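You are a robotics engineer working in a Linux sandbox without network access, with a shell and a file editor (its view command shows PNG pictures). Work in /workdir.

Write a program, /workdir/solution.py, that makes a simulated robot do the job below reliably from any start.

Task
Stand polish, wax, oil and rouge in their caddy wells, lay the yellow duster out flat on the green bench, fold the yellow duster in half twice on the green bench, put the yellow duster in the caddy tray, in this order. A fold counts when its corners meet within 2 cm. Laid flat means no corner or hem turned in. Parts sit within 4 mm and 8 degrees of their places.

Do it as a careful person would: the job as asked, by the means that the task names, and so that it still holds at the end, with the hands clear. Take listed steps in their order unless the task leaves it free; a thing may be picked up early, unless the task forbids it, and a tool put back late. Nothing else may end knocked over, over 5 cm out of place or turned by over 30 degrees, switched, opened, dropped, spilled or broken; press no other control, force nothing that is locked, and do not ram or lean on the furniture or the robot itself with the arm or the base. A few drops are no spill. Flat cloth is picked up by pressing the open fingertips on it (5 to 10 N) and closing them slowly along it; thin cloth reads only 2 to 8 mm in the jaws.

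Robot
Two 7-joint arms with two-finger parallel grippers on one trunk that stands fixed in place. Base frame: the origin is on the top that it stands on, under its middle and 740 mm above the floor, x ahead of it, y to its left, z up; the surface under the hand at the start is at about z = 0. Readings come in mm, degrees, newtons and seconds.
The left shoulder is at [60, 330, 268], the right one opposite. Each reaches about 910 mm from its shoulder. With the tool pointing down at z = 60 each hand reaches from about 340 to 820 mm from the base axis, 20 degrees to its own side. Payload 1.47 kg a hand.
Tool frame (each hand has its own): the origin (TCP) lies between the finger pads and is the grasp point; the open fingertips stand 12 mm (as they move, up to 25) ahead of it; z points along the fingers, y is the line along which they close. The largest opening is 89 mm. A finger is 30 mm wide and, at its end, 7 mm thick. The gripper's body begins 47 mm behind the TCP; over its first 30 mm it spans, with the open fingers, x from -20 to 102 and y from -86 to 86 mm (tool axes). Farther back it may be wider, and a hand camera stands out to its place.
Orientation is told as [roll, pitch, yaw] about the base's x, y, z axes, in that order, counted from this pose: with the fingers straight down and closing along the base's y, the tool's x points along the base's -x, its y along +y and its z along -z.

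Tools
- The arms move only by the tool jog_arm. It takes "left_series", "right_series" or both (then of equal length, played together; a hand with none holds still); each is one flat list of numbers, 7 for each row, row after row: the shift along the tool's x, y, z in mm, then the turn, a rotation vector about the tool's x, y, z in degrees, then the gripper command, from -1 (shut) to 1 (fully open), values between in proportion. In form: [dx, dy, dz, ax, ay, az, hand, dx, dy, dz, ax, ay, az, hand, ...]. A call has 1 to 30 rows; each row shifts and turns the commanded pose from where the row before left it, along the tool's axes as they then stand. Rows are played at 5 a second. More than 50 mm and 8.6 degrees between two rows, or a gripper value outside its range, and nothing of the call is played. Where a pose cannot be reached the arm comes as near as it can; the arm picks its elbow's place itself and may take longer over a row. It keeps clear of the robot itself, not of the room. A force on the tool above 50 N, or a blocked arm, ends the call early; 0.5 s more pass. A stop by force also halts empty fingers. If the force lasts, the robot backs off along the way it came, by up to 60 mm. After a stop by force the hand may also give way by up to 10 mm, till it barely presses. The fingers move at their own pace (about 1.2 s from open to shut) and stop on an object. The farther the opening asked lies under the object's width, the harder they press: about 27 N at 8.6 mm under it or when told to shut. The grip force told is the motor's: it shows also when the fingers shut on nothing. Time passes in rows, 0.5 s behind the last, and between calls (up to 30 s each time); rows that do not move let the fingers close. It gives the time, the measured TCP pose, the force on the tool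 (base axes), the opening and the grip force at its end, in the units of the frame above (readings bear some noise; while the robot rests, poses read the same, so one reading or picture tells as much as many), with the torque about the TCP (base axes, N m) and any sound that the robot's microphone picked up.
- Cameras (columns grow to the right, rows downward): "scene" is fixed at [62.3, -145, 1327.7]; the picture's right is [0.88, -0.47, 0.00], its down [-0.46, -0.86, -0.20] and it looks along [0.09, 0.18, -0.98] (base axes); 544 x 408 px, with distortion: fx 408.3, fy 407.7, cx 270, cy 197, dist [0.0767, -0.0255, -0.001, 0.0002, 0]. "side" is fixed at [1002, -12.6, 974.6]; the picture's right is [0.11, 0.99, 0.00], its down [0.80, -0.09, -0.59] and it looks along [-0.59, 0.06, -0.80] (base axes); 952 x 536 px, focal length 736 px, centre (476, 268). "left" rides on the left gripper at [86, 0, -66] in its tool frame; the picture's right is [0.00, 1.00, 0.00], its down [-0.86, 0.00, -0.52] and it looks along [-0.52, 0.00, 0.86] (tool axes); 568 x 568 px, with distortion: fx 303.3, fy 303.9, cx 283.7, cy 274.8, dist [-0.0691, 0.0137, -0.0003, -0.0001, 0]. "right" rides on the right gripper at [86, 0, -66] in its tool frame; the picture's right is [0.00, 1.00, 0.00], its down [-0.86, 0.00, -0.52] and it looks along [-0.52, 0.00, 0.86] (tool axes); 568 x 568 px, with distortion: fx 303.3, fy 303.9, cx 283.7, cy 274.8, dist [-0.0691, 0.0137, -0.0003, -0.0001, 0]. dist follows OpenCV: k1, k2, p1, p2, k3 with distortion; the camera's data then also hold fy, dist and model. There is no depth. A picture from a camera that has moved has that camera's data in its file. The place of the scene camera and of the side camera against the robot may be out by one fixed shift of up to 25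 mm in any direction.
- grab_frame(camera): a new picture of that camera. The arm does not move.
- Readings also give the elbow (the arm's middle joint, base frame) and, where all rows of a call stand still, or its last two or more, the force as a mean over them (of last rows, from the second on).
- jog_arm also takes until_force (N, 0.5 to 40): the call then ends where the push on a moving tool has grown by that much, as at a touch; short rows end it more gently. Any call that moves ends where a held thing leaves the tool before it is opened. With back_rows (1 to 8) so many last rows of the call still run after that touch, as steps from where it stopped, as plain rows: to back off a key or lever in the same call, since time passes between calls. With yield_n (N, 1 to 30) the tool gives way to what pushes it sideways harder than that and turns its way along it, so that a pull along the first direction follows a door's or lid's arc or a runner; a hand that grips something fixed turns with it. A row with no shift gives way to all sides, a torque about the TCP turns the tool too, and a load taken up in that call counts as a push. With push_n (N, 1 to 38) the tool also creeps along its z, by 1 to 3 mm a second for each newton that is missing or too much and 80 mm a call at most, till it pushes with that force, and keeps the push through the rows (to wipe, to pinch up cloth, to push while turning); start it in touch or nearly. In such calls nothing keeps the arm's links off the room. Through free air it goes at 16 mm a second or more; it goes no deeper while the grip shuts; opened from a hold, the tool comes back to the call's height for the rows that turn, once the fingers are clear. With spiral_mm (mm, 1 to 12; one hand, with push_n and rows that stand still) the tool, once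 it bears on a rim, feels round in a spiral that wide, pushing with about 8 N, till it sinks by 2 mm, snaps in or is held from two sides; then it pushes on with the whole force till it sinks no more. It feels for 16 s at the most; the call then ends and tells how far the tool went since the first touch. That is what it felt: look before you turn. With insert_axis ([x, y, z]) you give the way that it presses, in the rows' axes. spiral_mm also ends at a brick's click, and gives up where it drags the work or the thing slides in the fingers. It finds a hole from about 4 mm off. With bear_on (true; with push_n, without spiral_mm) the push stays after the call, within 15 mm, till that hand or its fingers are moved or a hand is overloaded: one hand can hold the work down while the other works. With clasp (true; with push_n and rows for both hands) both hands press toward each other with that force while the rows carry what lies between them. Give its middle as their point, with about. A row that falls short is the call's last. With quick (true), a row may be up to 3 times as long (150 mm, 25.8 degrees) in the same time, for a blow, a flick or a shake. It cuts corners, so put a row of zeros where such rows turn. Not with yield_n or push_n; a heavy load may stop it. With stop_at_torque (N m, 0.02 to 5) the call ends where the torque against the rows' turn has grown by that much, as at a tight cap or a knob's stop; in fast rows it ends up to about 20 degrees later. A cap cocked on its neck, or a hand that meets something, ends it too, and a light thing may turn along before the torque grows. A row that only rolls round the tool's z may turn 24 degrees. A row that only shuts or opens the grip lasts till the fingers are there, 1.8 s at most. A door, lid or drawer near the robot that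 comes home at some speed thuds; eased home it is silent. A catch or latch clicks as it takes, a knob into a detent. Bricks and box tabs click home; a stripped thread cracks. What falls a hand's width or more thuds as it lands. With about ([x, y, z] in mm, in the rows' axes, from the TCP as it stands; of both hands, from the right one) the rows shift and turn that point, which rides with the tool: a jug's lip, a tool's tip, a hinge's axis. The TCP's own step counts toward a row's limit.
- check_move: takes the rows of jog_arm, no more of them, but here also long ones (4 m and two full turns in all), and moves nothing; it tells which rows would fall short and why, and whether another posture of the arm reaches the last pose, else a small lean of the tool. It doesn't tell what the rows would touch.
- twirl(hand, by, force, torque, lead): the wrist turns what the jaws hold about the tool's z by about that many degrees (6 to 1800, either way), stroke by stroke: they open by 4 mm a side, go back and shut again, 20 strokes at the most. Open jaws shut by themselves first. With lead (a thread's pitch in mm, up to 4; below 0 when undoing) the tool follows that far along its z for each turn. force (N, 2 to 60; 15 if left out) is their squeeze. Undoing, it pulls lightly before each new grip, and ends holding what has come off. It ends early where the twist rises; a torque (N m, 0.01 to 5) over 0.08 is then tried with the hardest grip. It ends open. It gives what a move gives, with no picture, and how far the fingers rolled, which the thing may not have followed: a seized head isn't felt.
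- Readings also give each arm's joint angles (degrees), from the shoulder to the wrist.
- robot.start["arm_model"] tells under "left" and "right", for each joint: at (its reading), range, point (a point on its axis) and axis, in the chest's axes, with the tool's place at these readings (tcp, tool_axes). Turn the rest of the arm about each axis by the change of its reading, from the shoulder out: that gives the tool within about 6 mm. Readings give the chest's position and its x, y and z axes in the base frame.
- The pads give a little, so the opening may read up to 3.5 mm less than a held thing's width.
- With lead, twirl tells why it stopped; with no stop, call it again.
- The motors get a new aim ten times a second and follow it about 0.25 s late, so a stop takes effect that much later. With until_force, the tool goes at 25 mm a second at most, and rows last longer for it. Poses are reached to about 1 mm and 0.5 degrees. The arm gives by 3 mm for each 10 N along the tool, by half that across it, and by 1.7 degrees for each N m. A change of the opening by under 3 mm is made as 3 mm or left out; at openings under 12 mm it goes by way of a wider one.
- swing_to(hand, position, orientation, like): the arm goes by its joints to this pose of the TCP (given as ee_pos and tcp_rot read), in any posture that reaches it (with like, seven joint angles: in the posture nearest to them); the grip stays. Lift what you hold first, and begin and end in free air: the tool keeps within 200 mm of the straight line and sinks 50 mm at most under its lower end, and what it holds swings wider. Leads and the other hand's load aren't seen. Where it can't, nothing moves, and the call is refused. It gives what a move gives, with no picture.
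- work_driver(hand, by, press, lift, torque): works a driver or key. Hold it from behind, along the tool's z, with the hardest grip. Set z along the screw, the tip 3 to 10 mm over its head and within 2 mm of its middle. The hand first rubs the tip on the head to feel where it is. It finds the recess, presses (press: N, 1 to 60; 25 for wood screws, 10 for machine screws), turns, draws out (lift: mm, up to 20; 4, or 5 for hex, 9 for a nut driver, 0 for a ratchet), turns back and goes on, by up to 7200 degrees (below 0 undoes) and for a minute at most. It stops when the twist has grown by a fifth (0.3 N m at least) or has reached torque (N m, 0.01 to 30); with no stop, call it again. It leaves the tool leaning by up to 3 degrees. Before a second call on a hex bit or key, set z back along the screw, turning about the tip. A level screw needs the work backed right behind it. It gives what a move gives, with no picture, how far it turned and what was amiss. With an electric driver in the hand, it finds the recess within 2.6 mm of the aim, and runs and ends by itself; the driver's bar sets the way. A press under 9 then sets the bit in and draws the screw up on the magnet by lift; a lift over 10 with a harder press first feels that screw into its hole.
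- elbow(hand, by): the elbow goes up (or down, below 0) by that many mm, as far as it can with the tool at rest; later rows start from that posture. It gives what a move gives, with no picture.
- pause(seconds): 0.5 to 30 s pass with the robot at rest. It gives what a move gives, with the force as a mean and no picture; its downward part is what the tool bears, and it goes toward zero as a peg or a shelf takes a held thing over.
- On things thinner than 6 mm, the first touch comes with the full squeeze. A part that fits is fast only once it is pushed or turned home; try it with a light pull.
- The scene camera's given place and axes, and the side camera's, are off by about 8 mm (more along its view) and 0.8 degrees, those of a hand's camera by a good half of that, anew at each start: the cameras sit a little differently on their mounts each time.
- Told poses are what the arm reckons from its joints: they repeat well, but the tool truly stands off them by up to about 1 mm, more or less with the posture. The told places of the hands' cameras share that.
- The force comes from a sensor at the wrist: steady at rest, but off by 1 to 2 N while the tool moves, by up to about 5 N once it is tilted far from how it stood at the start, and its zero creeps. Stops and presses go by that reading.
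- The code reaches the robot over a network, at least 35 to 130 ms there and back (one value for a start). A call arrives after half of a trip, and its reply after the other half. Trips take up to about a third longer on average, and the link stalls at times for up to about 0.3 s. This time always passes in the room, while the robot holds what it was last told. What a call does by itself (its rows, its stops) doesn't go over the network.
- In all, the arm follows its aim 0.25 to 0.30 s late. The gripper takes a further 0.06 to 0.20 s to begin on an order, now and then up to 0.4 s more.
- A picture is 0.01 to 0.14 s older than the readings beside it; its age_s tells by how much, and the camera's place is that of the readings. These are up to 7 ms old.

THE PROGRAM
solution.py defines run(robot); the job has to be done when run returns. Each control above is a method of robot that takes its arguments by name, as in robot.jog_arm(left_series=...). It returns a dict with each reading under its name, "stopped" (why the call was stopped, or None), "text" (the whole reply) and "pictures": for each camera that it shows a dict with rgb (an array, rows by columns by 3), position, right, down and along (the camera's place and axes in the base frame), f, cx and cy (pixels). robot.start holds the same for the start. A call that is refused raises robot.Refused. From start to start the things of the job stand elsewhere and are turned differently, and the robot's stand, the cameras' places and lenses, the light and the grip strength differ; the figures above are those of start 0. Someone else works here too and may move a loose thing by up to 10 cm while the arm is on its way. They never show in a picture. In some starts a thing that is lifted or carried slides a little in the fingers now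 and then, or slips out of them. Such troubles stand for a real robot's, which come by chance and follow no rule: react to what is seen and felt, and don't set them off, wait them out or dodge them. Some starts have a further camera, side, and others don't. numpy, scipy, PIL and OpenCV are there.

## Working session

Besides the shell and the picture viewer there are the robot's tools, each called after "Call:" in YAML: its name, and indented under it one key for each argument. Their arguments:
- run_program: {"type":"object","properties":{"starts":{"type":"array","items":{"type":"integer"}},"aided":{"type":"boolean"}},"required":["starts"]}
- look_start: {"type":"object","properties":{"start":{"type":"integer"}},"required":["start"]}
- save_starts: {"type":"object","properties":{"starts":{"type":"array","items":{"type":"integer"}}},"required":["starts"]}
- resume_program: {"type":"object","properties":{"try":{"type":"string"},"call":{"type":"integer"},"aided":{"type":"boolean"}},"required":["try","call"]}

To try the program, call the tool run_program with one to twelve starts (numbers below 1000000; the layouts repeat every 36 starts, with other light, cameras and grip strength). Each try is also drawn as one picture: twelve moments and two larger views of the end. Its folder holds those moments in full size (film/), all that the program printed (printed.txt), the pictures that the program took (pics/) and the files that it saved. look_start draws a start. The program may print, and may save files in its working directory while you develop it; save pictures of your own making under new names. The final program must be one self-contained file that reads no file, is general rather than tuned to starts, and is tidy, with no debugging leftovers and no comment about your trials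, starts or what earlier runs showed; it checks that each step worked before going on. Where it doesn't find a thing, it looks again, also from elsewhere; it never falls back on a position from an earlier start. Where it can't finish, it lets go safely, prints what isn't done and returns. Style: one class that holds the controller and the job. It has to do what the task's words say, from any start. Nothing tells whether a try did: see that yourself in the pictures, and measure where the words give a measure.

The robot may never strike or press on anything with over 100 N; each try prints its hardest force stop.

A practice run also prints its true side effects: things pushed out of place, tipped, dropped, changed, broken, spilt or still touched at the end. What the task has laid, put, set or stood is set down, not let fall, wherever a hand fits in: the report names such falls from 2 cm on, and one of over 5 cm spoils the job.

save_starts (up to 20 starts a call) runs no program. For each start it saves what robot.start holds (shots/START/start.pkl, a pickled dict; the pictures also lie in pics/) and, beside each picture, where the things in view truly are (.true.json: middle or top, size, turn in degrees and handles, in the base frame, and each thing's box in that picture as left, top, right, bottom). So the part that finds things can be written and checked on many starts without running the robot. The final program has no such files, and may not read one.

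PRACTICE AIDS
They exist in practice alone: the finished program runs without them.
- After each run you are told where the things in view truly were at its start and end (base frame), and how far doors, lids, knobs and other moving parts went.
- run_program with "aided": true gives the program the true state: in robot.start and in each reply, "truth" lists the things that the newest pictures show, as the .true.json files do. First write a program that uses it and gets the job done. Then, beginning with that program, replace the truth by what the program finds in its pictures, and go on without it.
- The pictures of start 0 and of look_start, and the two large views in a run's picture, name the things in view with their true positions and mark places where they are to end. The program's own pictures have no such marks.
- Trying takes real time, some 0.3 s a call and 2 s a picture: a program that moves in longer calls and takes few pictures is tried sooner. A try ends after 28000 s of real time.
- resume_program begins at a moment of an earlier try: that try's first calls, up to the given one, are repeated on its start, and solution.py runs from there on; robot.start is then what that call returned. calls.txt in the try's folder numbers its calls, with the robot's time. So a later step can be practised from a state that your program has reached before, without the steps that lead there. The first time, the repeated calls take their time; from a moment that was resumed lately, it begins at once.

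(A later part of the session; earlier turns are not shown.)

```bash
cd /workdir; cat src/a_head.py src/b_motion.py
```

```text
"""Fill the polishing caddy, then spread the duster, fold it twice and lay it in the tray.

Lengths are in mm and angles in degrees, in the robot's base frame.
"""
import cv2
import numpy as np
from scipy.spatial.transform import Rotation

HANDS = ("left", "right")
SIDE_OF = {"left": 1, "right": -1}
SHOULDER = {"left": np.array([60.0, 330.0, 268.0]), "right": np.array([60.0, -330.0, 268.0])}
UPPER_ARM, FOREARM, WRIST_BACK, WRIST_ASIDE = 297.7, 351.2, 247.0, 76.0
ELBOW_LEAN = 118.0          # an upper arm that leans farther back comes near the wall
OPEN = 88.7
FINGERTIP = 25.0            # ahead of the TCP, with the jaws nearly shut
CAMERA = np.array([86.0, 0.0, -66.0])
DOWN = np.diag([-1.0, 1.0, -1.0])
UP = np.array([0.0, 0.0, 1.0])

# The caddy in its own frame: the wells lie along y at the low end of x.
CADDY_HALF, CADDY_TOP, CADDY_FLOOR = np.array([142.0, 112.0]), 41.0, 14.0
TRAY, TRAY_HALF = np.array([29.0, 0.0]), np.array([107.0, 106.0])
WELLS = {name: np.array([-109.0, y]) for name, y in (("polish", -85), ("wax", -23), ("oil", 29), ("rouge", 84))}

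DUSTER = 330.0              # length of a hem
BITE = 44.0                 # opening from which cloth is pinched
MAP_X, MAP_Y = (100, 700), (-480, 280)


class Hitch(Exception):
    """A step did not go as planned and has to be tried again."""


def rot(vector):
    return Rotation.from_rotvec(np.asarray(vector, float), degrees=True).as_matrix()


def unit(vector):
    vector = np.asarray(vector, float)
    return vector / np.maximum(np.linalg.norm(vector, axis=-1, keepdims=True), 1e-9)


def heading(vector):
    return np.degrees(np.arctan2(vector[1], vector[0]))


def toward(angle):
    return np.array([np.cos(np.radians(angle)), np.sin(np.radians(angle))])


def across(vector):
    """The plane vector turned a quarter turn to the left."""
    return np.asarray(vector) @ [[0.0, 1.0], [-1.0, 0.0]]


def tool(yaw, lean=(0.0, 0.0)):
    """Fingers down, the camera facing yaw; lean swings the fingertips toward +x and +y."""
    return rot([lean[1], -lean[0], 0]) @ rot([0, 0, yaw]) @ DOWN


class CaddyJob:
    """The controller of both arms and the job that they do."""

    def __init__(self, robot):
        self.robot = robot
        self.now = dict(robot.start)
        self.grip = {hand: OPEN for hand in HANDS}
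        self.mount = np.zeros(6)        # shift and turn of the left camera from its told place
        self.caddy = None               # x, y and turn
        self.spot = None                # middle of the clear part of the bench

    # ---------------------------------------------------------------- arms

    def call(self, name, **arguments):
        try:
            reply = getattr(self.robot, name)(**arguments)
        except self.robot.Refused as refusal:
            raise Hitch(f"{name} was refused: {refusal}") from None
        self.now.update(reply)
        return reply

    def pos(self, hand):
        return np.array(self.now[hand + "_ee_pos"], float)

    def ori(self, hand):
        return Rotation.from_euler("xyz", self.now[hand + "_tcp_rot"], degrees=True).as_matrix() @ DOWN

    def force(self, hand):
        return np.array(self.now[hand + "_wrist_force"], float)

    def opening(self, hand):
        return self.now[hand + "_opening"]

    @staticmethod
    def split(axes):
        """An orientation as the swing of the fingers out of the vertical and the yaw."""
        pivot = np.cross(axes[:, 2], UP)
        swing = unit(pivot) * np.degrees(np.arctan2(np.linalg.norm(pivot), -axes[2, 2]))
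        return swing, heading((rot(-swing) @ axes @ DOWN)[:, 0])

    @staticmethod
    def arm_shape(hand, point, axes):
        """Azimuth of the arm's plane, angle of the upper arm in it, and distance to the wrist."""
        wrist = point - WRIST_BACK * axes[:, 2] - SHOULDER[hand]
        out = unit(wrist * [1, 1, 0])
        wrist = wrist + WRIST_ASIDE * unit(np.cross(axes[:, 2], np.cross(out, UP)))
        reach = np.linalg.norm(wrist)
        bend = np.arccos(np.clip((UPPER_ARM**2 + reach**2 - FOREARM**2) / (2 * UPPER_ARM * reach), -1, 1))
        return heading(out), np.degrees(bend + np.arctan2(wrist[2], wrist @ out)), reach

    def can_reach(self, hand, point, axes):
        _, lean, reach = self.arm_shape(hand, np.asarray(point, float), axes)
        return lean < ELBOW_LEAN + 3 and 140 < reach < 636

    def off_wall(self, hand, point, axes):
        """The point, moved out from the shoulder until the elbow keeps clear of the wall."""
        point = np.array(point, float)
        out = unit((point - SHOULDER[hand]) * [1, 1, 0])
        while self.arm_shape(hand, point, axes)[1] > ELBOW_LEAN:
            point += 2 * out
        return point

    def roll_at(self, hand, point, axes):
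        """About what the last joint reads at this pose."""
        turn = self.split(axes)[1] - self.arm_shape(hand, point, axes)[0]
        return SIDE_OF[hand] * (turn % 360 - 180)

    def leg(self, hand, start, end):
        """The poses between two poses, as a function of the share of the way gone."""
        (swing0, yaw0), (swing1, yaw1) = self.split(start[1]), self.split(end[1])
        turn = (SIDE_OF[hand] * (self.roll_at(hand, *end) - self.roll_at(hand, *start))
                + self.arm_shape(hand, *end)[0] - self.arm_shape(hand, *start)[0])
        slack = [np.linalg.norm(self.off_wall(hand, *pose) - pose[0]) for pose in (start, end)]

        def pose_at(share):
            axes = rot(swing0 + share * (swing1 - swing0)) @ rot([0, 0, yaw0 + share * turn]) @ DOWN
            point = start[0] + share * (end[0] - start[0])
            push = self.off_wall(hand, point, axes) - point
            needed = np.linalg.norm(push) - np.interp(share, (0, 1), slack)
            return point + unit(push) * max(needed, 0), axes

        return pose_at, np.linalg.norm(end[0] - start[0]), np.hypot(turn, np.linalg.norm(swing1 - swing0))

    def rows_for(self, paths, step):
        """Rows for jog_arm, and where they end.

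        A path is a list of (point, axes, opening, least number of rows); None keeps what there is.
        """
        state = {hand: (self.pos(hand), self.ori(hand), self.grip[hand]) for hand in paths}
        rows = {hand: [] for hand in paths}
        for stage in zip(*paths.values()):
            legs, count = {}, 1
            for hand, waypoint in zip(paths, stage):
                *goal, least = (*waypoint, None, None, None)[:4]
                goal = [old if new is None else np.asarray(new, float) for old, new in zip(state[hand], goal)]
                pose_at, length, angle = self.leg(hand, state[hand][:2], goal[:2])
                count = max(count, least or 1, int(np.ceil(length / step)), int(np.ceil(angle / 7.5)))
                legs[hand] = pose_at, state[hand][2] if least else goal[2], goal[2]
                state[hand] = goal
            while True:
                shares = np.linspace(0, 1, count + 1)
                poses = {hand: [pose_at(share) for share in shares] for hand, (pose_at, _, _) in legs.items()}
                if all(np.linalg.norm(b[0] - a[0]) < 49 for way in poses.values() for a, b in zip(way, way[1:])):
                    break
                count += 1
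            for hand, way in poses.items():
                for (p0, r0), (p1, r1), width in zip(way, way[1:], np.interp(shares[1:], (0, 1), legs[hand][1:])):
                    turn = Rotation.from_matrix(r0.T @ r1).as_rotvec(degrees=True)
                    rows[hand].append([*(r0.T @ (p1 - p0)), *turn, np.clip(2 * width / OPEN - 1, -1, 1)])
        return rows, state

    def move(self, paths, step=40.0, **options):
        """Play the paths together. With options, returns why the call stopped, if it did."""
        rows, ends = self.rows_for(paths, step)
        for first in range(0, len(next(iter(rows.values()))), 30):
            series = {hand + "_series": np.ravel(rows[hand][first:first + 30]).tolist() for hand in paths}
            stopped = self.call("jog_arm", **series, **options)["stopped"]
            if stopped:
                break
        if stopped and (not options or "limit" in stopped or "blocked" in stopped):
            raise Hitch(stopped)
        for hand, (point, _, width) in ends.items():
            self.grip[hand] = float(width)
            if not options and np.linalg.norm(self.pos(hand) - point) > 12:
                raise Hitch(f"the {hand} hand fell short")
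        return stopped

    def go(self, hand, *waypoints, **options):
        return self.move({hand: waypoints}, **options)

    def straighten(self, hand):
        """Bring the elbow back over the line from the shoulder to the wrist."""
        point, axes = self.pos(hand), self.ori(hand)
        azimuth, lean, _ = self.arm_shape(hand, point, axes)
        joints = self.now[hand + "_joint angles"]
        like = [-SIDE_OF[hand] * azimuth, 80 - lean, 0, joints[3], 0, joints[5], self.roll_at(hand, point, axes)]
        if abs(joints[0] - like[0]) > 25:
            self.call("swing_to", hand=hand, position=point.tolist(), orientation=self.now[hand + "_tcp_rot"],
                      like=[float(angle) for angle in like])

    @staticmethod
    def viewpoint(eye, target, yaw):
        """Tool pose that puts the camera at eye, the part of its picture above the fingers on target."""
        along = unit(np.subtract(target, eye))
        right = np.r_[across(toward(yaw)), 0]
        right = unit(right - along * (right @ along))
        axes = np.column_stack([np.cross(right, along), right, along]) @ rot([0, 12, 0])
        return eye - axes @ CAMERA, axes

    def park(self, hand):
        point = [370, 330, 300] if hand == "left" else [330, -470, 260]
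        return point, tool(180), OPEN
```

```bash
cd /workdir; cat src/c_vision.py
```

```text
    # ---------------------------------------------------------------- pictures

    def picture(self):
        view = dict(self.call("grab_frame", camera="left")["pictures"]["left"])
        view["image"] = cv2.GaussianBlur(view["rgb"].astype(np.float32), (0, 0), 0.7)
        return view

    def camera(self, view, mount=None):
        mount = self.mount if mount is None else mount
        axes = np.column_stack([view["right"], view["down"], view["along"]])
        return view["position"] + axes @ mount[:3], axes @ rot(mount[3:])

    def project(self, view, points, mount=None):
        eye, axes = self.camera(view, mount)
        local = (points - eye) @ axes
        x, y = (np.clip(local[..., k] / np.maximum(local[..., 2], 1), -1.6, 1.6) for k in (0, 1))
        k1, k2, p1, p2, k3 = view.get("dist", [0] * 5)
        r = x * x + y * y
        gain = 1 + r * (k1 + r * (k2 + r * k3))
        column = view["f"] * (x * gain + 2 * p1 * x * y + p2 * (r + 2 * x * x)) + view["cx"]
        row = view.get("fy", view["f"]) * (y * gain + p1 * (r + 2 * y * y) + 2 * p2 * x * y) + view["cy"]
        return np.stack([column, row], -1)

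    @staticmethod
    def sample(image, pixels):
        pixels = pixels.astype(np.float32)
        return cv2.remap(image, pixels[..., 0], pixels[..., 1], cv2.INTER_LINEAR)

    def colours_at(self, view, places, height):
        points = np.concatenate([places, np.full(places.shape[:-1] + (1,), height)], -1)
        return self.sample(view["image"], self.project(view, points))

    def plan_view(self, view, xs, ys, height):
        """The picture laid onto a level plane; rows follow xs and columns ys."""
        return self.colours_at(view, np.stack(np.meshgrid(xs, ys, indexing="ij"), -1), height)

    # ---------------------------------------------------------------- seeing the duster

    @staticmethod
    def yellowness(colours):
        red, green, blue = np.moveaxis(colours, -1, 0)
        return (np.minimum(red, 1.1 * green) - blue - 1.2 * np.maximum(red - 1.3 * green, 0)) / (colours.max(-1) + 12)

    def outline(self, view, height=1.5, xs=np.arange(*MAP_X), ys=np.arange(*MAP_Y)):
        """The duster's outline, anticlockwise in steps of 2 mm, or None."""
        colours = self.plan_view(view, xs, ys, height)
        yellow = self.yellowness(colours)
        if np.sum(yellow > 0.45) < 2000:
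            return None
        level = np.median(yellow[yellow > 0.45])
        core = cv2.morphologyEx((yellow > 0.8 * level).astype(np.uint8), cv2.MORPH_OPEN, np.ones((5, 5), np.uint8))
        mask = ((yellow > 0.55 * level) & (cv2.dilate(core, np.ones((21, 21), np.uint8)) > 0)).astype(np.uint8)
        mask = cv2.morphologyEx(mask, cv2.MORPH_OPEN, np.ones((3, 3), np.uint8))
        mask = cv2.morphologyEx(mask, cv2.MORPH_CLOSE, np.ones((5, 5), np.uint8))
        contours = cv2.findContours(mask, cv2.RETR_EXTERNAL, cv2.CHAIN_APPROX_NONE)[0]
        if not contours or max(map(cv2.contourArea, contours)) < 2000:
            return None
        ring = max(contours, key=cv2.contourArea)[:, 0, ::-1] + np.array([xs[0], ys[0]], float)
        if cv2.contourArea(ring.astype(np.float32), True) < 0:
            ring = ring[::-1]
        ring = np.mean([np.roll(ring, shift, 0) for shift in range(-2, 3)], 0)
        run = np.r_[0, np.cumsum(np.linalg.norm(np.roll(ring, -1, 0) - ring, axis=1))]
        return np.column_stack([np.interp(np.arange(0, run[-1], 2.0), run[:-1], ring[:, k]) for k in (0, 1)])

    @staticmethod
    def bends(ring, span):
        """Inner angle at each point of the outline, between the points so many steps away."""
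        ahead, behind = np.roll(ring, -span, 0) - ring, np.roll(ring, span, 0) - ring
        return np.degrees(np.arctan2(np.sum(across(ahead) * behind, 1), np.sum(ahead * behind, 1))) % 360

    def tips(self, view, ring):
        """Where the outline sticks out, each place with the odds that it is a corner lying free."""
        inward = across(unit(np.roll(ring, -2, 0) - np.roll(ring, 2, 0)))
        depths = np.array([-30.0, -7, 3, 8, 14, 20])[:, None]
        light = np.log(self.colours_at(view, ring[:, None] + inward[:, None] * depths, 1.5)[..., 1] + 1)
        near, far = self.bends(ring, 6), self.bends(ring, 16)
        bend, count, found = (near + far) / 2, len(ring), []
        for i in np.flatnonzero(bend < 150):
            if np.argmin(bend[np.arange(i - 10, i + 11) % count]) != 10:
                continue
            hems = light[np.r_[i - 22:i - 4, i + 5:i + 23] % count]
            shadow, ripple = np.clip(hems[:, 0] - hems[:, 1], 0, 0.4).mean(), hems[:, 2:].std()
            doubt = 0.07 * abs(near[i] - 100) + 0.02 * abs(far[i] - 93) + 7 * (shadow + ripple) - 2.4
            edges = [unit(ring[(i + 22 * way) % count] - ring[(i + 3 * way) % count]) for way in (1, -1)]
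            found.append(dict(index=i, place=ring[i], edges=edges, odds=1 / (1 + np.exp(doubt))))
        return found

    @staticmethod
    def quadrangle(ring):
        """The four corners, anticlockwise, at which the outline's sides meet, and how far it strays."""
        box = cv2.boxPoints(cv2.minAreaRect(ring.astype(np.float32))).astype(float)
        marks = np.sort([np.argmin(np.linalg.norm(ring - corner, axis=1)) for corner in box])
        sides = [np.roll(ring, -a, 0)[:(b - a) % len(ring)] for a, b in zip(marks, np.roll(marks, -1))]
        if min(map(len, sides)) < 40:
            return box, np.inf, np.inf
        corners, blunt = [], 0.0
        for before, after in zip(sides[-1:] + sides[:-1], sides):
            parts = before[-34:-6], after[6:34]
            normals = [np.linalg.svd(part - part.mean(0))[2][1] for part in parts]
            if abs(normals[0] @ normals[1]) > 0.7:
                return box, np.inf, np.inf
            corners.append(np.linalg.solve(normals, [n @ part.mean(0) for n, part in zip(normals, parts)]))
            blunt = max(blunt, np.linalg.norm(ring - corners[-1], axis=1).min())
        corners = np.array(corners)
        wavy = max(np.abs((side - a) @ across(unit(b - a))).max()
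                   for side, a, b in zip(sides, corners, np.roll(corners, -1, 0)))
        return corners, blunt, wavy

    # ---------------------------------------------------------------- seeing the caddy

    @staticmethod
    def caddy_edges():
        """Points on the edges of the caddy's top face, and the normals that point onto that face."""
        points, normals = [], []

        def frame(low, high, counts, sense):
            for axis in (0, 1):
                for level, way in ((low[axis], sense), (high[axis], -sense)):
                    for share in (np.arange(counts[axis]) + 0.5) / counts[axis]:
                        point = np.add(low, share * np.subtract(high, low))
                        point[axis] = level
                        points.append(point)
                        normals.append(way * np.eye(2)[axis])

        frame(-CADDY_HALF, CADDY_HALF, (24, 28), 1)
        frame(TRAY - TRAY_HALF, TRAY + TRAY_HALF, (24, 20), -1)
        frame(WELLS["rouge"] - [13, 19], WELLS["rouge"] + [13, 19], (5, 4), -1)
        for name, radius, count in (("polish", 20, 28), ("wax", 25, 32), ("oil", 11, 16)):
            for angle in np.arange(count) * 360 / count:
                points.append(WELLS[name] + radius * toward(angle))
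                normals.append(toward(angle))
        return np.array(points), np.array(normals)

    @staticmethod
    def on_caddy(caddy, places, height=CADDY_TOP):
        level = np.asarray(places, float) @ rot([0, 0, caddy[2]])[:2, :2].T + caddy[:2]
        return np.concatenate([level, np.full(level.shape[:-1] + (1,), height)], -1)

    def seek(self, view, pixels, normals, reach, contrast):
        """The best edge on each normal within reach; contrast rates the colours inside and outside."""
        steps = np.arange(-reach - 1, reach + 1.01, 0.5)
        colours = self.sample(view["image"], pixels[:, None] + steps[None, :, None] * normals[:, None])
        rating, steps = contrast(colours[:, 4:], colours[:, :-4]), steps[2:-2]
        best = np.clip(np.argmax(rating * (1 - 0.4 * (steps / reach) ** 2), 1), 1, len(steps) - 2)
        before, peak, after = (rating[np.arange(len(best)), best + k] for k in (-1, 0, 1))
        offset = steps[best] + 0.25 * np.clip((before - after) / np.minimum(before - 2 * peak + after, -1e-6), -2, 2)
        inside = np.all((pixels > reach + 2) & (pixels < np.array(view["image"].shape[1::-1]) - reach - 3), 1)
        return pixels + offset[:, None] * normals, np.maximum(peak, 0) * inside

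    @staticmethod
    def settle(misfit, values, weights, prior, spread, scale):
        """Robust Gauss-Newton steps on the values, held to the prior within the spread."""
        for _ in range(3):
            errors = misfit(values)
            slopes = np.column_stack([(misfit(values + 0.05 * e) - errors) / 0.05 for e in np.eye(len(values))])
            trust = weights / (1 + (errors / scale) ** 2) ** 2
            values = values - np.linalg.solve(slopes.T @ (trust[:, None] * slopes) + np.diag(spread ** -2.0),
                                              slopes.T @ (trust * errors) + (values - prior) / spread**2)
        return values, misfit(values)

    def fit_caddy(self, views, caddy, calibrate=False, reaches=(8, 5, 3, 2, 2)):
        """The caddy's pose, the camera's mount, and the share of the edges that were found."""
        points, normals = self.caddy_edges()
        values = np.r_[caddy, self.mount]
        prior = np.r_[caddy, np.zeros(6) if calibrate else self.mount]
        spread = np.r_[100, 100, 30, [8, 8, 8, 1.2, 1.2, 1.2] if calibrate else [1e-3] * 6]

        def pixels(view, values, shift=0.0):
            return self.project(view, self.on_caddy(values, points + shift), values[3:])

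        def wood(inner, outer):
            warm = inner[..., 0] > 1.15 * inner[..., 2]
            return (inner - outer) @ [1, 0.3, -0.7] / (inner[..., 0].max(1, keepdims=True) + 20) * warm

        for reach in reaches:
            found = []
            for view in views:
                here = pixels(view, values)
                normal = across(unit(pixels(view, values, across(normals)) - here))
                normal *= np.sign(np.sum(normal * (pixels(view, values, normals) - here), 1))[:, None]
                found.append((view, normal, *self.seek(view, here, normal, reach, wood)))
            weights = np.concatenate([np.clip(rating / 0.1, 0, 1) ** 2 for *_, rating in found])
            values, errors = self.settle(
                lambda v: np.concatenate([np.sum((pixels(view, v) - at) * n, 1) for view, n, at, _ in found]),
                values, weights, prior, spread, reach / 2)
        return values[:3], values[3:], np.mean(weights * (np.abs(errors) < 0.8))
```

```bash
cd /workdir; cat src/e_cloth.py; cat src/dev.py src/x2.py
```

```text
    # ---------------------------------------------------------------- handling cloth

    def look_at_duster(self):
        """A picture from above the clear part of the bench, and the duster's outline in it."""
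        x, y = self.spot
        for eye, target in (([x - 15, y + 100], [x - 15, y]), ([x - 15, 230], [x - 15, 230]), ([x - 60, y + 60], [x - 100, y - 200])):
            self.move({"left": [(*self.viewpoint([*eye, 560], [*target, 0], 180), OPEN)], "right": [self.park("right")]})
            view = self.picture()
            for hand in HANDS:
                self.straighten(hand)
            ring = self.outline(view)
            if ring is not None:
                return view, ring
        raise Hitch("the duster is nowhere to be seen")

    def can_pinch(self, hand, place, yaw):
        point = np.array([*place, FINGERTIP + 2])
        turn = yaw - self.arm_shape(hand, point, tool(yaw))[0]
        return (self.can_reach(hand, point, tool(yaw)) and 15 < turn < 345
                and place[0] < self.spot[0] + DUSTER / 2 + 10 and -385 < place[1] < self.caddy[1] - CADDY_HALF[1] - 50)

    def pinch(self, grips, width, draw=0.0):
        """Press the open fingertips on the cloth, shut them and lift a little; grips are (place, yaw)."""
        self.move({hand: [(self.off_wall(hand, [*place, 130], tool(yaw)), tool(yaw), width), ([*place, 60],), ([*place, 42],)]
                   for hand, (place, yaw) in grips.items()})
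        self.move({hand: [([*place, FINGERTIP + 6],)] for hand, (place, _) in grips.items()}, step=4, until_force=6)
        self.move({hand: [(None, None, None, 3)] for hand in grips}, push_n=8)
        middle = np.mean([self.pos(hand) for hand in grips], 0)
        shut = {hand: [(self.pos(hand) + draw * unit((middle - self.pos(hand)) * [1, 1, 0]), None, 0, 4), (None, None, None, 3)]
                for hand in grips}
        if self.move(shut, push_n=8):
            self.move({hand: [(None, None, 0, 5)] for hand in grips}, push_n=8)
        self.note("pinched", [(hand, self.pos(hand), self.force(hand), self.opening(hand)) for hand in grips])
        self.move({hand: [(self.pos(hand) + 30 * UP,)] for hand in grips})
        self.check_hold(grips)

    def check_hold(self, hands):
        if min(self.opening(hand) for hand in hands) < 1.2:
            raise Hitch("a hand does not hold the duster")

    def let_go(self):
        """Set down whatever cloth a hand has, and take both hands up."""
        for hand in HANDS:
            if self.grip[hand] < BITE and self.opening(hand) > 0.5:
                down = self.off_wall(hand, [*self.pos(hand)[:2], FINGERTIP + 20], self.ori(hand))
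                if self.pos(hand)[2] > 150:
                    self.go(hand, ([*down[:2], 150],))
                self.go(hand, (down,), step=5, until_force=6)
        self.move({hand: [(None, None, BITE + 10, 3),
                          (self.off_wall(hand, [*self.pos(hand)[:2], max(self.pos(hand)[2], 160)], self.ori(hand)),)]
                   for hand in HANDS})

    def carry(self, stages, twist, step=25.0):
        """Move the hands as the ends of a bar.

        A stage is (middle, heading from the right hand to the left, gap, leans, opening, rows);
        twist is each hand's yaw against the bar.
        """
        paths = {hand: [] for hand in HANDS}
        for stage in stages:
            middle, angle, gap, leans, width, rows = (*stage, None, None, None)[:6]
            for hand, lean in zip(HANDS, leans or ((0, 0), (0, 0))):
                point = middle + np.r_[toward(angle), 0] * SIDE_OF[hand] * gap / 2
                paths[hand].append((point, tool(angle + twist[hand], lean), width, rows))
        self.move(paths, step=step)

    def bar(self):
        span = self.pos("left") - self.pos("right")
        return (self.pos("left") + self.pos("right")) / 2, heading(span), np.linalg.norm(span)

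    def swing_bar(self, middle, angle, gap, twist):
        """Take the hands to another place and heading without their coming nearer to each other."""
        start, turn, _ = self.bar()
        stages = []
        for share in np.linspace(0, 1, 2 + int(abs(angle - turn) // 20))[1:]:
            point, now = start + share * (middle - start), turn + share * (angle - turn)
            end = point - np.r_[toward(now), 0] * gap / 2
            point += self.off_wall("right", end, tool(now + twist["right"])) - end
            stages.append((point, now, gap))
        self.carry(stages, twist, step=35)

    # ---------------------------------------------------------------- laying it flat

    def corner_grip(self, tip, partner):
        """Where and how to pinch a tip of the outline, the outer finger just at its edge."""
        span = unit(partner - tip["place"])
        hem = max(tip["edges"], key=lambda edge: edge @ span)
        veer = np.clip((heading(hem) - heading(span) + 180) % 360 - 180, -25, 25)
        along, inward = toward(heading(span) + veer), unit(sum(tip["edges"]))
        side = across(along) * np.clip(across(along) @ inward / 0.6, -1, 1)
        return tip["place"] + along * (BITE / 2 + 2) + side * 12, veer

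    def best_pair(self, ring, tips, held, rng):
        """The two tips most likely to be the ends of one hem, as grips for both hands, or None."""
        best, choice = 0.0, None
        for left in tips:
            for right in tips:
                span = left["place"] - right["place"]
                chord, angle = np.linalg.norm(span), heading(span)
                if chord < 165 + BITE or not -20 < angle < 140:
                    continue
                grips = {}
                for hand, tip, other in (("left", left, right), ("right", right, left)):
                    place, veer = self.corner_grip(tip, other["place"])
                    grips[hand] = place, angle + 90 + veer
                if not all(self.can_pinch(hand, *grip) for hand, grip in grips.items()):
                    continue
                steps = (left["index"] - right["index"]) % len(ring)
                way = 2.0 * min(steps, len(ring) - steps)
                straight = np.exp(-(((way - chord) / 30) ** 2))
                stale = sum(np.linalg.norm(tip["place"] - place) < 60 for tip in (left, right) for place in held)
                worth = (1 + left["odds"] + right["odds"] + straight * (0.5 + 1.5 * np.exp(-(((way - DUSTER + 3) / 14) ** 2)))
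                         - 0.9 * (chord > DUSTER + 20) - 0.35 * stale + rng.uniform(0, 0.15))
                if worth > best:
                    best, choice = worth, grips
        self.note("tips", [(t["place"], round(t["odds"], 2)) for t in tips], "worth", best, choice)
        return choice

    def draw_out(self, ring, tips, rng):
        """Hang the duster from one tip and trail it across the bench."""
        x, y = self.spot
        for tip in sorted(tips, key=lambda tip: -tip["odds"] - rng.uniform(0, 0.2)):
            inward = unit(sum(tip["edges"]))
            place, yaw = tip["place"] + inward * BITE / 2, heading(inward) % 180 + 90
            hands = [hand for hand in HANDS[::-1] if self.can_pinch(hand, place, yaw)]
            if hands:
                break
        else:
            raise Hitch("no part of the duster can be reached")
        hand, other = hands[0], HANDS[hands[0] == "left"]
        self.move({other: [self.park(other)]})
        self.pinch({hand: (place, yaw)}, BITE)
        start, end = ([x - 20, -300], [x - 20, y + 140]) if hand == "right" else ([x - 20, y + 160], [x - 20, y - 120])
        self.go(hand, (self.off_wall(hand, [*place, 200], tool(yaw)),), ([*start, 470], tool(180)), step=35)
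        self.check_hold([hand])
        self.go(hand, ([*np.add(start, end) / 2, 200],), ([*end, FINGERTIP + 10],), (None, None, BITE + 10, 4), ([*end, 150],), step=25)

    def spread_once(self, ring, grips):
        """Hang the duster taut between the hands and trail it onto the bench; returns where they let go."""
        span = grips["left"][0] - grips["right"][0]
        outward = across(span) @ (ring.mean(0) - grips["right"][0]) > 0
        self.pinch(grips, BITE, draw=BITE / 4)
        twist = {"left": 90, "right": 90}
        x, y = self.spot
        self.swing_bar(np.array([x, y, 370]), 90, max(self.bar()[2] - 10, 150), twist)
        self.check_hold(HANDS)
        middle, angle, gap = self.bar()
        self.move({hand: [(self.pos(hand) + [0, SIDE_OF[hand] * max(380 - gap, 2) / 2, 0],)] for hand in HANDS}, step=5, until_force=2.5)
        self.check_hold(HANDS)
        gap = self.bar()[2] - 6
        self.note("stretched", gap, "outward", outward, [self.opening(h) for h in HANDS])
        y = max(y, gap / 2 - 252)
        way, lean = (1, -25) if outward else (-1, 15)
        high, low = ((lean, 0),) * 2, ((0, 0) if outward else (-8, 0),) * 2
        self.carry([([x - way * 162, y, 360], 90, gap, high), ([x - way * 150, y, 305], 90, gap, high),
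                    ([x + way * 15, y, 130], 90, gap, low), ([x + way * 115, y, 48], 90, gap, low),
                    ([x + way * 153, y, 36], 90, gap, low)], twist)
        self.check_hold(HANDS)
        self.release_hem(x + way * 153, y, gap, low, twist)
        return [np.array([x + way * 160, y + side * (gap / 2 + 25)]) for side in (1, -1)]

    def release_hem(self, x, y, gap, low, twist):
        self.carry([([x, y, 29], 90, gap, low), ([x, y, 29], 90, gap + BITE, low, BITE, 4), ([x, y, 29], 90, gap + BITE, low, None, 2),
                    ([max(x, 300), y, 100], 90, gap + BITE, low)], twist)

    def lies_flat(self, ring):
        corners, blunt, wavy = self.quadrangle(ring)
        sides = np.linalg.norm(corners - np.roll(corners, 1, 0), axis=1)
        cover = cv2.contourArea(ring.astype(np.float32)) / DUSTER**2
        self.note("flat?", corners, sides, "blunt", blunt, "wavy", wavy, "cover", 100 * cover)
        return cover > 0.955 and sides.min() > DUSTER - 14 and blunt < 7 and wavy < 12

    def spread(self, rng):
        held, idle = [], 0
        for _ in range(16):
            self.mark("look")
            view, ring = self.look_at_duster()
            if self.lies_flat(ring):
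                return ring
            tips = self.tips(view, ring)
            grips = self.best_pair(ring, tips, held, rng)
            try:
                if grips:
                    held = self.spread_once(ring, grips)
                else:
                    self.draw_out(ring, tips, rng)
                    held = []
            except Hitch as hitch:
                self.note("HITCH", hitch)
                self.let_go()
        raise Hitch("the duster would not lie flat")

    # ---------------------------------------------------------------- folding it

    @staticmethod
    def midline(corners, direction):
        """Ends of the outline's middle line that runs most nearly along direction: (left, right)."""
        middles = (corners + np.roll(corners, -1, 0)) / 2
        k = np.argmax((middles - np.roll(middles, 2, 0)) @ direction)
        return middles[k], middles[k - 2]

    def fold(self, corners, angle, twist, start):
        """Lift the duster by its middle line and trail both halves down to the same side."""
        ends = self.midline(corners, toward(angle))
        line = unit(ends[0] - ends[1])
        self.pinch({hand: (end - SIDE_OF[hand] * 11 * line, heading(line) + twist[hand]) for hand, end in zip(HANDS, ends)}, 50)
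        middle, turn, gap = self.bar()
        way = np.array([0, 1.0, 0]) if angle == 0 else np.array([1.0, 0, 0])
        self.carry([([*middle[:2], 195], turn, gap), ([*start, 195], angle, gap)], twist)
        self.check_hold(HANDS)
        self.mark("hung"); self.snap("side", "hung")
        self.trail(np.array([*start, 0.0]), way, angle, gap, twist, 160)

    def trail(self, start, way, angle, gap, twist, length, leans=None):
        stages = [(15, 165), (90, 75), (length - 25, 36), (length - 5, 31)]
        self.carry([(start + way * ahead + UP * z, angle, gap, leans) for ahead, z in stages], twist, step=18)
        self.check_hold(HANDS)
        self.mark("trailed"); self.snap("side", "trailed")
        self.carry([(start + way * (length + 5) + UP * 33, angle, gap, leans, 40, 4),
                    (start + way * (length + 25) + UP * 55, angle, gap, leans, None, 3),
                    (start + way * (length + 25) + UP * 130, angle, gap, leans)], twist)

    def stow(self, corners, margin):
        """Take the folded duster by its last fold and lay it in the tray."""
        twist = {"left": 180, "right": 0}
        far = np.argmax((corners + np.roll(corners, -1, 0))[:, 0])
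        ends = corners[(far + 1) % 4], corners[far]
        line = unit(ends[0] - ends[1])
        self.pinch({hand: (end - SIDE_OF[hand] * 13 * line + across(line) * (margin + BITE / 2), heading(line) + twist[hand])
                    for hand, end in zip(HANDS, ends)}, BITE)
        middle, turn, gap = self.bar()
        start = self.on_caddy(self.caddy, TRAY - [78, 0], CADDY_FLOOR)
        angle, leans = 90 + self.caddy[2], ((0, 0), (0, 15))
        self.carry([([middle[0] - 60, middle[1], 150], turn, gap), ([400, middle[1], 300], angle, gap),
                    ([400, start[1], 300], angle, gap, leans), (start + UP * 195, angle, gap, leans)], twist)
        self.check_hold(HANDS)
        self.mark("hung"); self.snap("side", "hung")
        self.trail(start, np.r_[toward(self.caddy[2]), 0], angle, gap, twist, 140, leans)



import time, pickle, json
class Dev(CaddyJob):
    def __init__(self, robot):
        super().__init__(robot); self.n = 0; self.t0 = time.time(); self.tag = ""
        for h in HANDS:
            o = self.opening(h); self.grip[h] = OPEN if o > 80 else 0 if o < 15 else o
    def call(self, name, **kw):
        r = super().call(name, **kw); self.n += 1
        if name == "grab_frame":
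            cam = kw["camera"]; d = dict(r["pictures"][cam])
            d.update(tag=self.tag, cam=cam, truth=r.get("truth"), n=self.n, mount=self.mount, caddy=self.caddy, spot=self.spot, now={k: v for k, v in self.now.items() if k.startswith(("left", "right"))})
            d["rgb"] = cv2.imencode(".png", d["rgb"][..., ::-1])[1].tobytes()
            pickle.dump(d, open("p%03d_%s_%s.pkl" % (self.n, cam, self.tag), "wb"))
        elif name != "check_move":
            print(self.n, r["t"], name, r["stopped"], *[(self.now[h + "_ee_pos"], self.now[h + "_joint angles"], self.now[h + "_elbow"], self.now[h + "_opening"], self.now[h + "_wrist_force"]) for h in HANDS], file=open("moves.txt", "a"))
            for h in HANDS:
                if r[h + "_elbow"][0] < -100: self.note("ELBOW", h, r[h + "_elbow"], self.pos(h))
        return r
    def note(self, *a):
        f = lambda x: np.round(x, 1).tolist() if isinstance(x, (np.ndarray, float, np.floating)) else [f(y) for y in x] if isinstance(x, (list, tuple)) else {k: f(v) for k, v in x.items()} if isinstance(x, dict) else x
        print("[%d %.0fs %.0fr]" % (self.n, self.now["t"], time.time() - self.t0), *[f(x) for x in a], file=open("log.txt", "a"))
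    def mark(self, tag): self.tag = tag
    def tr(self, name):
        for t in self.now.get("truth") or []:
            if name in t["name"]: return t
    def snap(self, cam, tag):
        self.tag = tag
        try: self.call("grab_frame", camera=cam)
        except Hitch: return
        t = self.tr("duster")
        if t: self.note("snap", tag, np.array(t["own_corners"]).astype(int), t["top_z"], t["lies_open"])
class X(Dev):
    def release_hem(self, x, y, gap, low, twist):
        v = int(self.rng.integers(3)); self.note("variant", v)
        if v == 0: return Dev.release_hem(self, x, y, gap, low, twist)
        if v == 1:
            return self.carry([([x, y, 38], 90, gap + BITE + 10, low, BITE, 3), ([x, y, 38], 90, gap + BITE + 10, low, None, 2), ([max(x, 300), y, 100], 90, gap + BITE + 10, low)], twist)
        self.carry([([x, y, 29], 90, gap, low)], twist)
        self.move({h: [(None, None, None, 2), (self.pos(h) + [0, SIDE_OF[h] * (BITE / 2 + 4), 0], None, BITE, 4), (None, None, None, 2)] for h in HANDS}, push_n=3)
        self.carry([([max(x, 300), y, 100], 90, gap + BITE + 8, low)], twist)
    def picture(self):
        v = Dev.picture(self); t = self.tr("duster")
        if t: self.note("TRUE", self.tag, np.array(t["own_corners"]).astype(int), t["top_z"], 100 * t["lies_open"])
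        return v
def run(robot):
    j = X(robot); j.rng = rng = np.random.default_rng(int(robot.start["pictures"]["left"]["rgb"].sum()))
    cad = j.tr("caddy" + "") and np.r_[j.tr("polishing caddy")["centre"][:2], 0.0]
    j.straighten("left")
    views = []; j.mark("survey")
    for eye, target, yaw in (([340, 210, 500], [370, 210, 0], 20), ([400, 110, 400], [390, 260, 0], 100), ([470, 330, 400], [380, 300, 0], 200)):
        j.move({"left": [j.viewpoint(eye, target, yaw)], "right": [j.park("right")]}); views.append(j.picture())
    j.caddy, j.mount, q = j.fit_caddy(views, cad, True)
    j.note("caddy", j.caddy, cad, j.mount, q)
    j.spot = np.array([414.0, cad[1] - 231 - 165 - 20])
    try:
        ring = j.spread(rng)
        x, y = j.spot
        j.fold(j.quadrangle(ring)[0], 0, {"left": 180, "right": 180}, [x, y - 5])
        j.mark("fold1"); view, ring = j.look_at_duster(); j.note("quad", j.quadrangle(ring))
        c = j.quadrangle(ring)[0]
        j.fold(c, 90, {"left": 180, "right": 0}, [x - 70, c[:, 1].mean()])
        j.mark("fold2"); view, ring = j.look_at_duster(); j.note("quad", j.quadrangle(ring))
        m = float(rng.choice([0, 10])); j.note("margin", m)
        j.stow(j.quadrangle(ring)[0], m)
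        j.move({"left": [(*j.viewpoint([430, 351, 400], [430, 351, 0], 200), OPEN)], "right": [([400, -50, 250], tool(120))]})
        j.mark("stowed"); j.picture()
    except Hitch as e:
        j.note("FAILED", e)
```

```bash
cd /workdir; cat dev/dry.py dev/load_sol.py dev/common.py dev/looks.py dev/pk.py; head -c 1500 solution.py; cat shots/0/pics/*side*.true.json | head -c 3000
```

```text
"""Kinematic dry run: a fake robot that follows rows exactly and serves saved pictures."""
import sys,os; sys.path[:0]=['/workdir','/workdir/dev']
from common import *
import solution as S
class Dry:
    class Refused(Exception): pass
    def __init__(s,i,pics):
        s.start=start(i); s.start['truth']=list(truth(i).values()); s.now=dict(s.start); s.pics=pics; s.k=0
    def jog_arm(s,until_force=None,**kw):
        for h in S.HANDS:
            if h+'_series' not in kw: continue
            p=np.array(s.now[h+'_ee_pos']);R=Rotation.from_euler('xyz',s.now[h+'_tcp_rot'],degrees=True).as_matrix()@DOWN
            rows=np.reshape(kw[h+'_series'],(-1,7)); assert len(rows)<=30
            if until_force==2.5: rows=rows[:2]
            for r in rows:
                assert np.linalg.norm(r[:3])<=50 and np.linalg.norm(r[3:6])<=8.6,r
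                p=p+R@r[:3];R=R@rot(r[3:6])
                az,lean,reach=S.CaddyJob.arm_shape(h,p,R)
                if lean>120.5 or reach>640 or reach<138 or abs(S.CaddyJob.roll_at(S.CaddyJob,h,p,R))>168: print('WARN',h,p.round(),round(lean),round(reach),round(S.CaddyJob.roll_at(S.CaddyJob,h,p,R)))
            s.now[h+'_ee_pos']=p.tolist();s.now[h+'_tcp_rot']=Rotation.from_matrix(R@DOWN).as_euler('xyz',degrees=True).tolist();s.now[h+'_opening']=max(3,(rows[-1,6]+1)*44.35)
        s.now['t']+=0.2*len(rows)+.5; s.now['stopped']=None
        return dict(s.now)
    def swing_to(s,**k): return dict(s.now)
    def grab_frame(s,camera):
        if camera!='left': raise s.Refused()
        d=s.pics[min(s.k,len(s.pics)-1)]; s.k+=1
        return dict(pictures={'left':{k:d[k] for k in 'rgb position right down along f fy cx cy dist'.split()}},truth=d['truth'])
if __name__=='__main__':
    os.makedirs('/tmp/dry',exist_ok=True); os.chdir('/tmp/dry'); os.system('rm -f /tmp/dry/*')
    pics=loads('005_start0/p*_s[123].pkl')+sum([loads(p+'.pkl') for p in sys.argv[1:]],[])
    S.run(Dry(0,pics)); print(open('log.txt').read())
import sys; sys.path[:0]=['/workdir/dev']
from common import *
def build(*parts):
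    ns={'__name__':'sol'}
    exec(compile(''.join(open('/workdir/src/%s.py'%p).read() for p in parts),'sol','exec'),ns); return ns
class FakeRobot:
    start=start(0)
    class Refused(Exception): pass
def view(d):
    d['image']=cv2.GaussianBlur(d['rgb'].astype(np.float32),(0,0),0.7); return d
def job(ns):
    j=ns['CaddyJob'](FakeRobot); j.note=lambda *a:None; j.mark=lambda *a:None; return j
import pickle, json, glob, os, numpy as np, cv2
from PIL import Image
def start(i): return pickle.load(open(f'/workdir/shots/{i}/start.pkl','rb'))
def truth(i):
    T={}
    for f in glob.glob(f'/workdir/shots/{i}/pics/*.true.json'):
        for t in json.load(open(f))['things']: T[t['name']]=t
    return T
def sheet(ims,cols,path,scale=1.0):
    ims=[cv2.resize(i,None,fx=scale,fy=scale,interpolation=cv2.INTER_AREA if scale<1 else cv2.INTER_CUBIC) for i in ims]
    h=max(i.shape[0] for i in ims); w=max(i.shape[1] for i in ims)
    rows=(len(ims)+cols-1)//cols
    S=np.zeros((rows*h,cols*w,3),np.uint8)
    for k,i in enumerate(ims):
        if i.ndim==2: i=np.dstack([i]*3)
        S[k//cols*h:k//cols*h+i.shape[0],k%cols*w:k%cols*w+i.shape[1]]=i
    Image.fromarray(S).save(path)
from scipy.spatial.transform import Rotation
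DOWN=np.diag([-1.,1,-1])
def rot(v): return Rotation.from_rotvec(np.asarray(v,float),degrees=True).as_matrix()
def project(p,P):
    C=np.array([p['right'],p['down'],p['along']]); q=(P-p['position'])@C.T
    x=q[...,0]/q[...,2];y=q[...,1]/q[...,2]
    d=p.get('dist'); 
    if d is None: d=[0]*5
    r=x*x+y*y;k=1+r*(d[0]+r*(d[1]+r*d[4]))
    u=x*k+2*d[2]*x*y+d[3]*(r+2*x*x);v=y*k+d[2]*(r+2*y*y)+2*d[3]*x*y
    return np.stack([p['f']*u+p['cx'],p.get('fy',p['f'])*v+p['cy']],-1)
def ortho(p,x0,x1,y0,y1,z,res=1.0):
    X,Y=np.meshgrid(np.arange(x0,x1,res),np.arange(y0,y1,res),indexing='ij')
    uv=project(p,np.stack([X,Y,X*0+z],-1)).astype(np.float32)
    return cv2.remap(p['rgb'],uv[...,0],uv[...,1],cv2.INTER_CUBIC)
def load(f):
    d=pickle.load(open(f,'rb')); d['rgb']=cv2.imdecode(np.frombuffer(d['rgb'],np.uint8),1)[...,::-1].copy(); d['file']=f
    d['T']={t['name']:t for t in d['truth'] or []}
    return d
def loads(pat): return [load(f) for f in sorted(glob.glob('/workdir/runs/'+pat))]
import sys,glob
sys.path.insert(0,'/workdir/dev')
from common import *
out,cols,res=sys.argv[1],int(sys.argv[2]),float(sys.argv[3])
ims=[]
for pat in sys.argv[4:]:
  for d in loads(pat+'.pkl'):
    im=np.ascontiguousarray(ortho(d,130,660,-400,160,2,res)[::-1,::-1])
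    t=d['T'].get('yellow duster')
    if t:
        for k,c in enumerate(t['own_corners']):
            p=(int((160-c[1])/res),int((660-c[0])/res)); cv2.circle(im,p,4,(255,0,0),1); cv2.putText(im,str(k),(p[0]+4,p[1]-4),0,0.4,(255,0,0),1)
    f=d['file']
    cv2.putText(im,f.split('/')[3].replace('_start','s')+' '+str(d['n'])+' '+d['tag']+(' %.2f'%t['lies_open'] if t else ''),(3,14),0,0.45,(255,255,255),1); ims.append(im)
sheet(ims,cols,'/workdir/viz/'+out+'.png'); print(len(ims))
import sys
sys.path.insert(0,'/workdir/dev')
from common import *
out,cols,sc=sys.argv[1],int(sys.argv[2]),float(sys.argv[3])
ims=[]
for p in sys.argv[4:]:
    for d in loads(p+'.pkl'):
        im=d['rgb'];f=d['file']
        if im.shape[1]==952: im=im[:,192:760]
        im=np.ascontiguousarray(im)
        cv2.putText(im,f.split('/')[3].replace('_start','s')+' '+os.path.basename(f)[1:-4],(5,25),0,0.8,(255,60,60),2); ims.append(im)
sheet(ims,cols,'/workdir/viz/'+out+'.png',sc); print(len(ims))
"""Fill the polishing caddy, then spread the duster, fold it twice and lay it in the tray.

Lengths are in mm and angles in degrees, in the robot's base frame.
"""
import cv2
import numpy as np
from scipy.spatial.transform import Rotation

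HANDS = ("left", "right")
SIDE_OF = {"left": 1, "right": -1}
SHOULDER = {"left": np.array([60.0, 330.0, 268.0]), "right": np.array([60.0, -330.0, 268.0])}
UPPER_ARM, FOREARM, WRIST_BACK, WRIST_ASIDE = 297.7, 351.2, 247.0, 76.0
ELBOW_LEAN = 118.0          # an upper arm that leans farther back comes near the wall
OPEN = 88.7
FINGERTIP = 25.0            # ahead of the TCP, with the jaws nearly shut
CAMERA = np.array([86.0, 0.0, -66.0])
DOWN = np.diag([-1.0, 1.0, -1.0])
UP = np.array([0.0, 0.0, 1.0])

# The caddy in its own frame: the wells lie along y at the low end of x.
CADDY_HALF, CADDY_TOP, CADDY_FLOOR = np.array([142.0, 112.0]), 41.0, 14.0
TRAY, TRAY_HALF = np.array([29.0, 0.0]), np.array([107.0, 106.0])
WELLS = {name: np.array([-109.0, y]) for name, y in (("polish", -85), ("wax", -23), ("oil", 29), ("rouge", 84))}

DUSTER = 330.0              # length of a hem
BITE = 44.0                 # opening from which cloth is pinched
MAP_X, MAP_Y = (100, 700), (-480, 280)


class Hitch(Exception):
    """A step did not go as planned and has to be tried again."""


def rot(vector):
    return Rotation.from_rotvec(np.asarray(vector, float), degrees=True).as_matrix()


def unit(vector):
    vector = np.asarray(vector, float)
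    return vector / np.{"time_s": 0.0, "things": [{"name": "small oil bottle", "centre": [512.0, 170.0, 53.0], "size": [20.0, 20.0, 88.0], "yaw": 90.0, "tilt": 0, "foot_top_z": [9.0, 97.0], "box": [563, 352, 581, 389]}, {"name": "brass polish bottle", "centre": [258.0, 191.0, 57.0], "size": [38.0, 38.0, 95.0], "yaw": 72.0, "tilt": 0, "foot_top_z": [9.0, 104.0], "box": [544, 205, 570, 252]}, {"name": "wax tin", "centre": [365.0, 142.0, 34.0], "size": [48.0, 48.0, 50.0], "yaw": -80.0, "tilt": 0, "foot_top_z": [9.0, 59.0], "box": [521, 272, 553, 315]}, {"name": "red rouge bar", "centre": [310.0, 186.0, 44.0], "size": [36.0, 24.0, 70.0], "yaw": 95.0, "tilt": 0, "foot_top_z": [9.0, 79.0], "box": [545, 239, 574, 279]}, {"name": "yellow duster", "centre": [315.0, -111.0, 21.0], "corners": [[417.0, -174.0, 5.0], [396.0, -47.0, 10.0], [249.0, -23.0, 2.0], [271.0, -191.0, 17.0]], "top_z": 62.0, "own_corners": [[371.0, -63.0, 1.0], [417.0, -174.0, 5.0], [308.0, -81.0, 41.0], [298.0, -28.0, 12.0]], "lies_open": 0.22, "box": [323, 243, 439, 351]}, {"name": "green bench", "top": [200.0, 195.0, 0.0], "size": [1190.0, 790.0], "yaw": -90.0}, {"name": "caddy tray", "top": [429.0, 351.0, 14.0], "size": [210.0, 212.0], "yaw": 90.0}, {"name": "oak polishing caddy", "centre": [400.0, 351.0, 25.0], "size": [224.0, 284.0, 32.0], "yaw": 90.0, "tilt": 0, "foot_top_z": [9.0, 41.0], "box": [584, 222, 776, 396]}, {"name": "polishing board", "centre": [400.0, 295.0, 5.0], "size": [350.0, 300.0, 9.0], "yaw": 90.0, "tilt": 0, "foot_top_z": [0.0, 9.0], "box": [513, 242, 775, 412]}]}
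```

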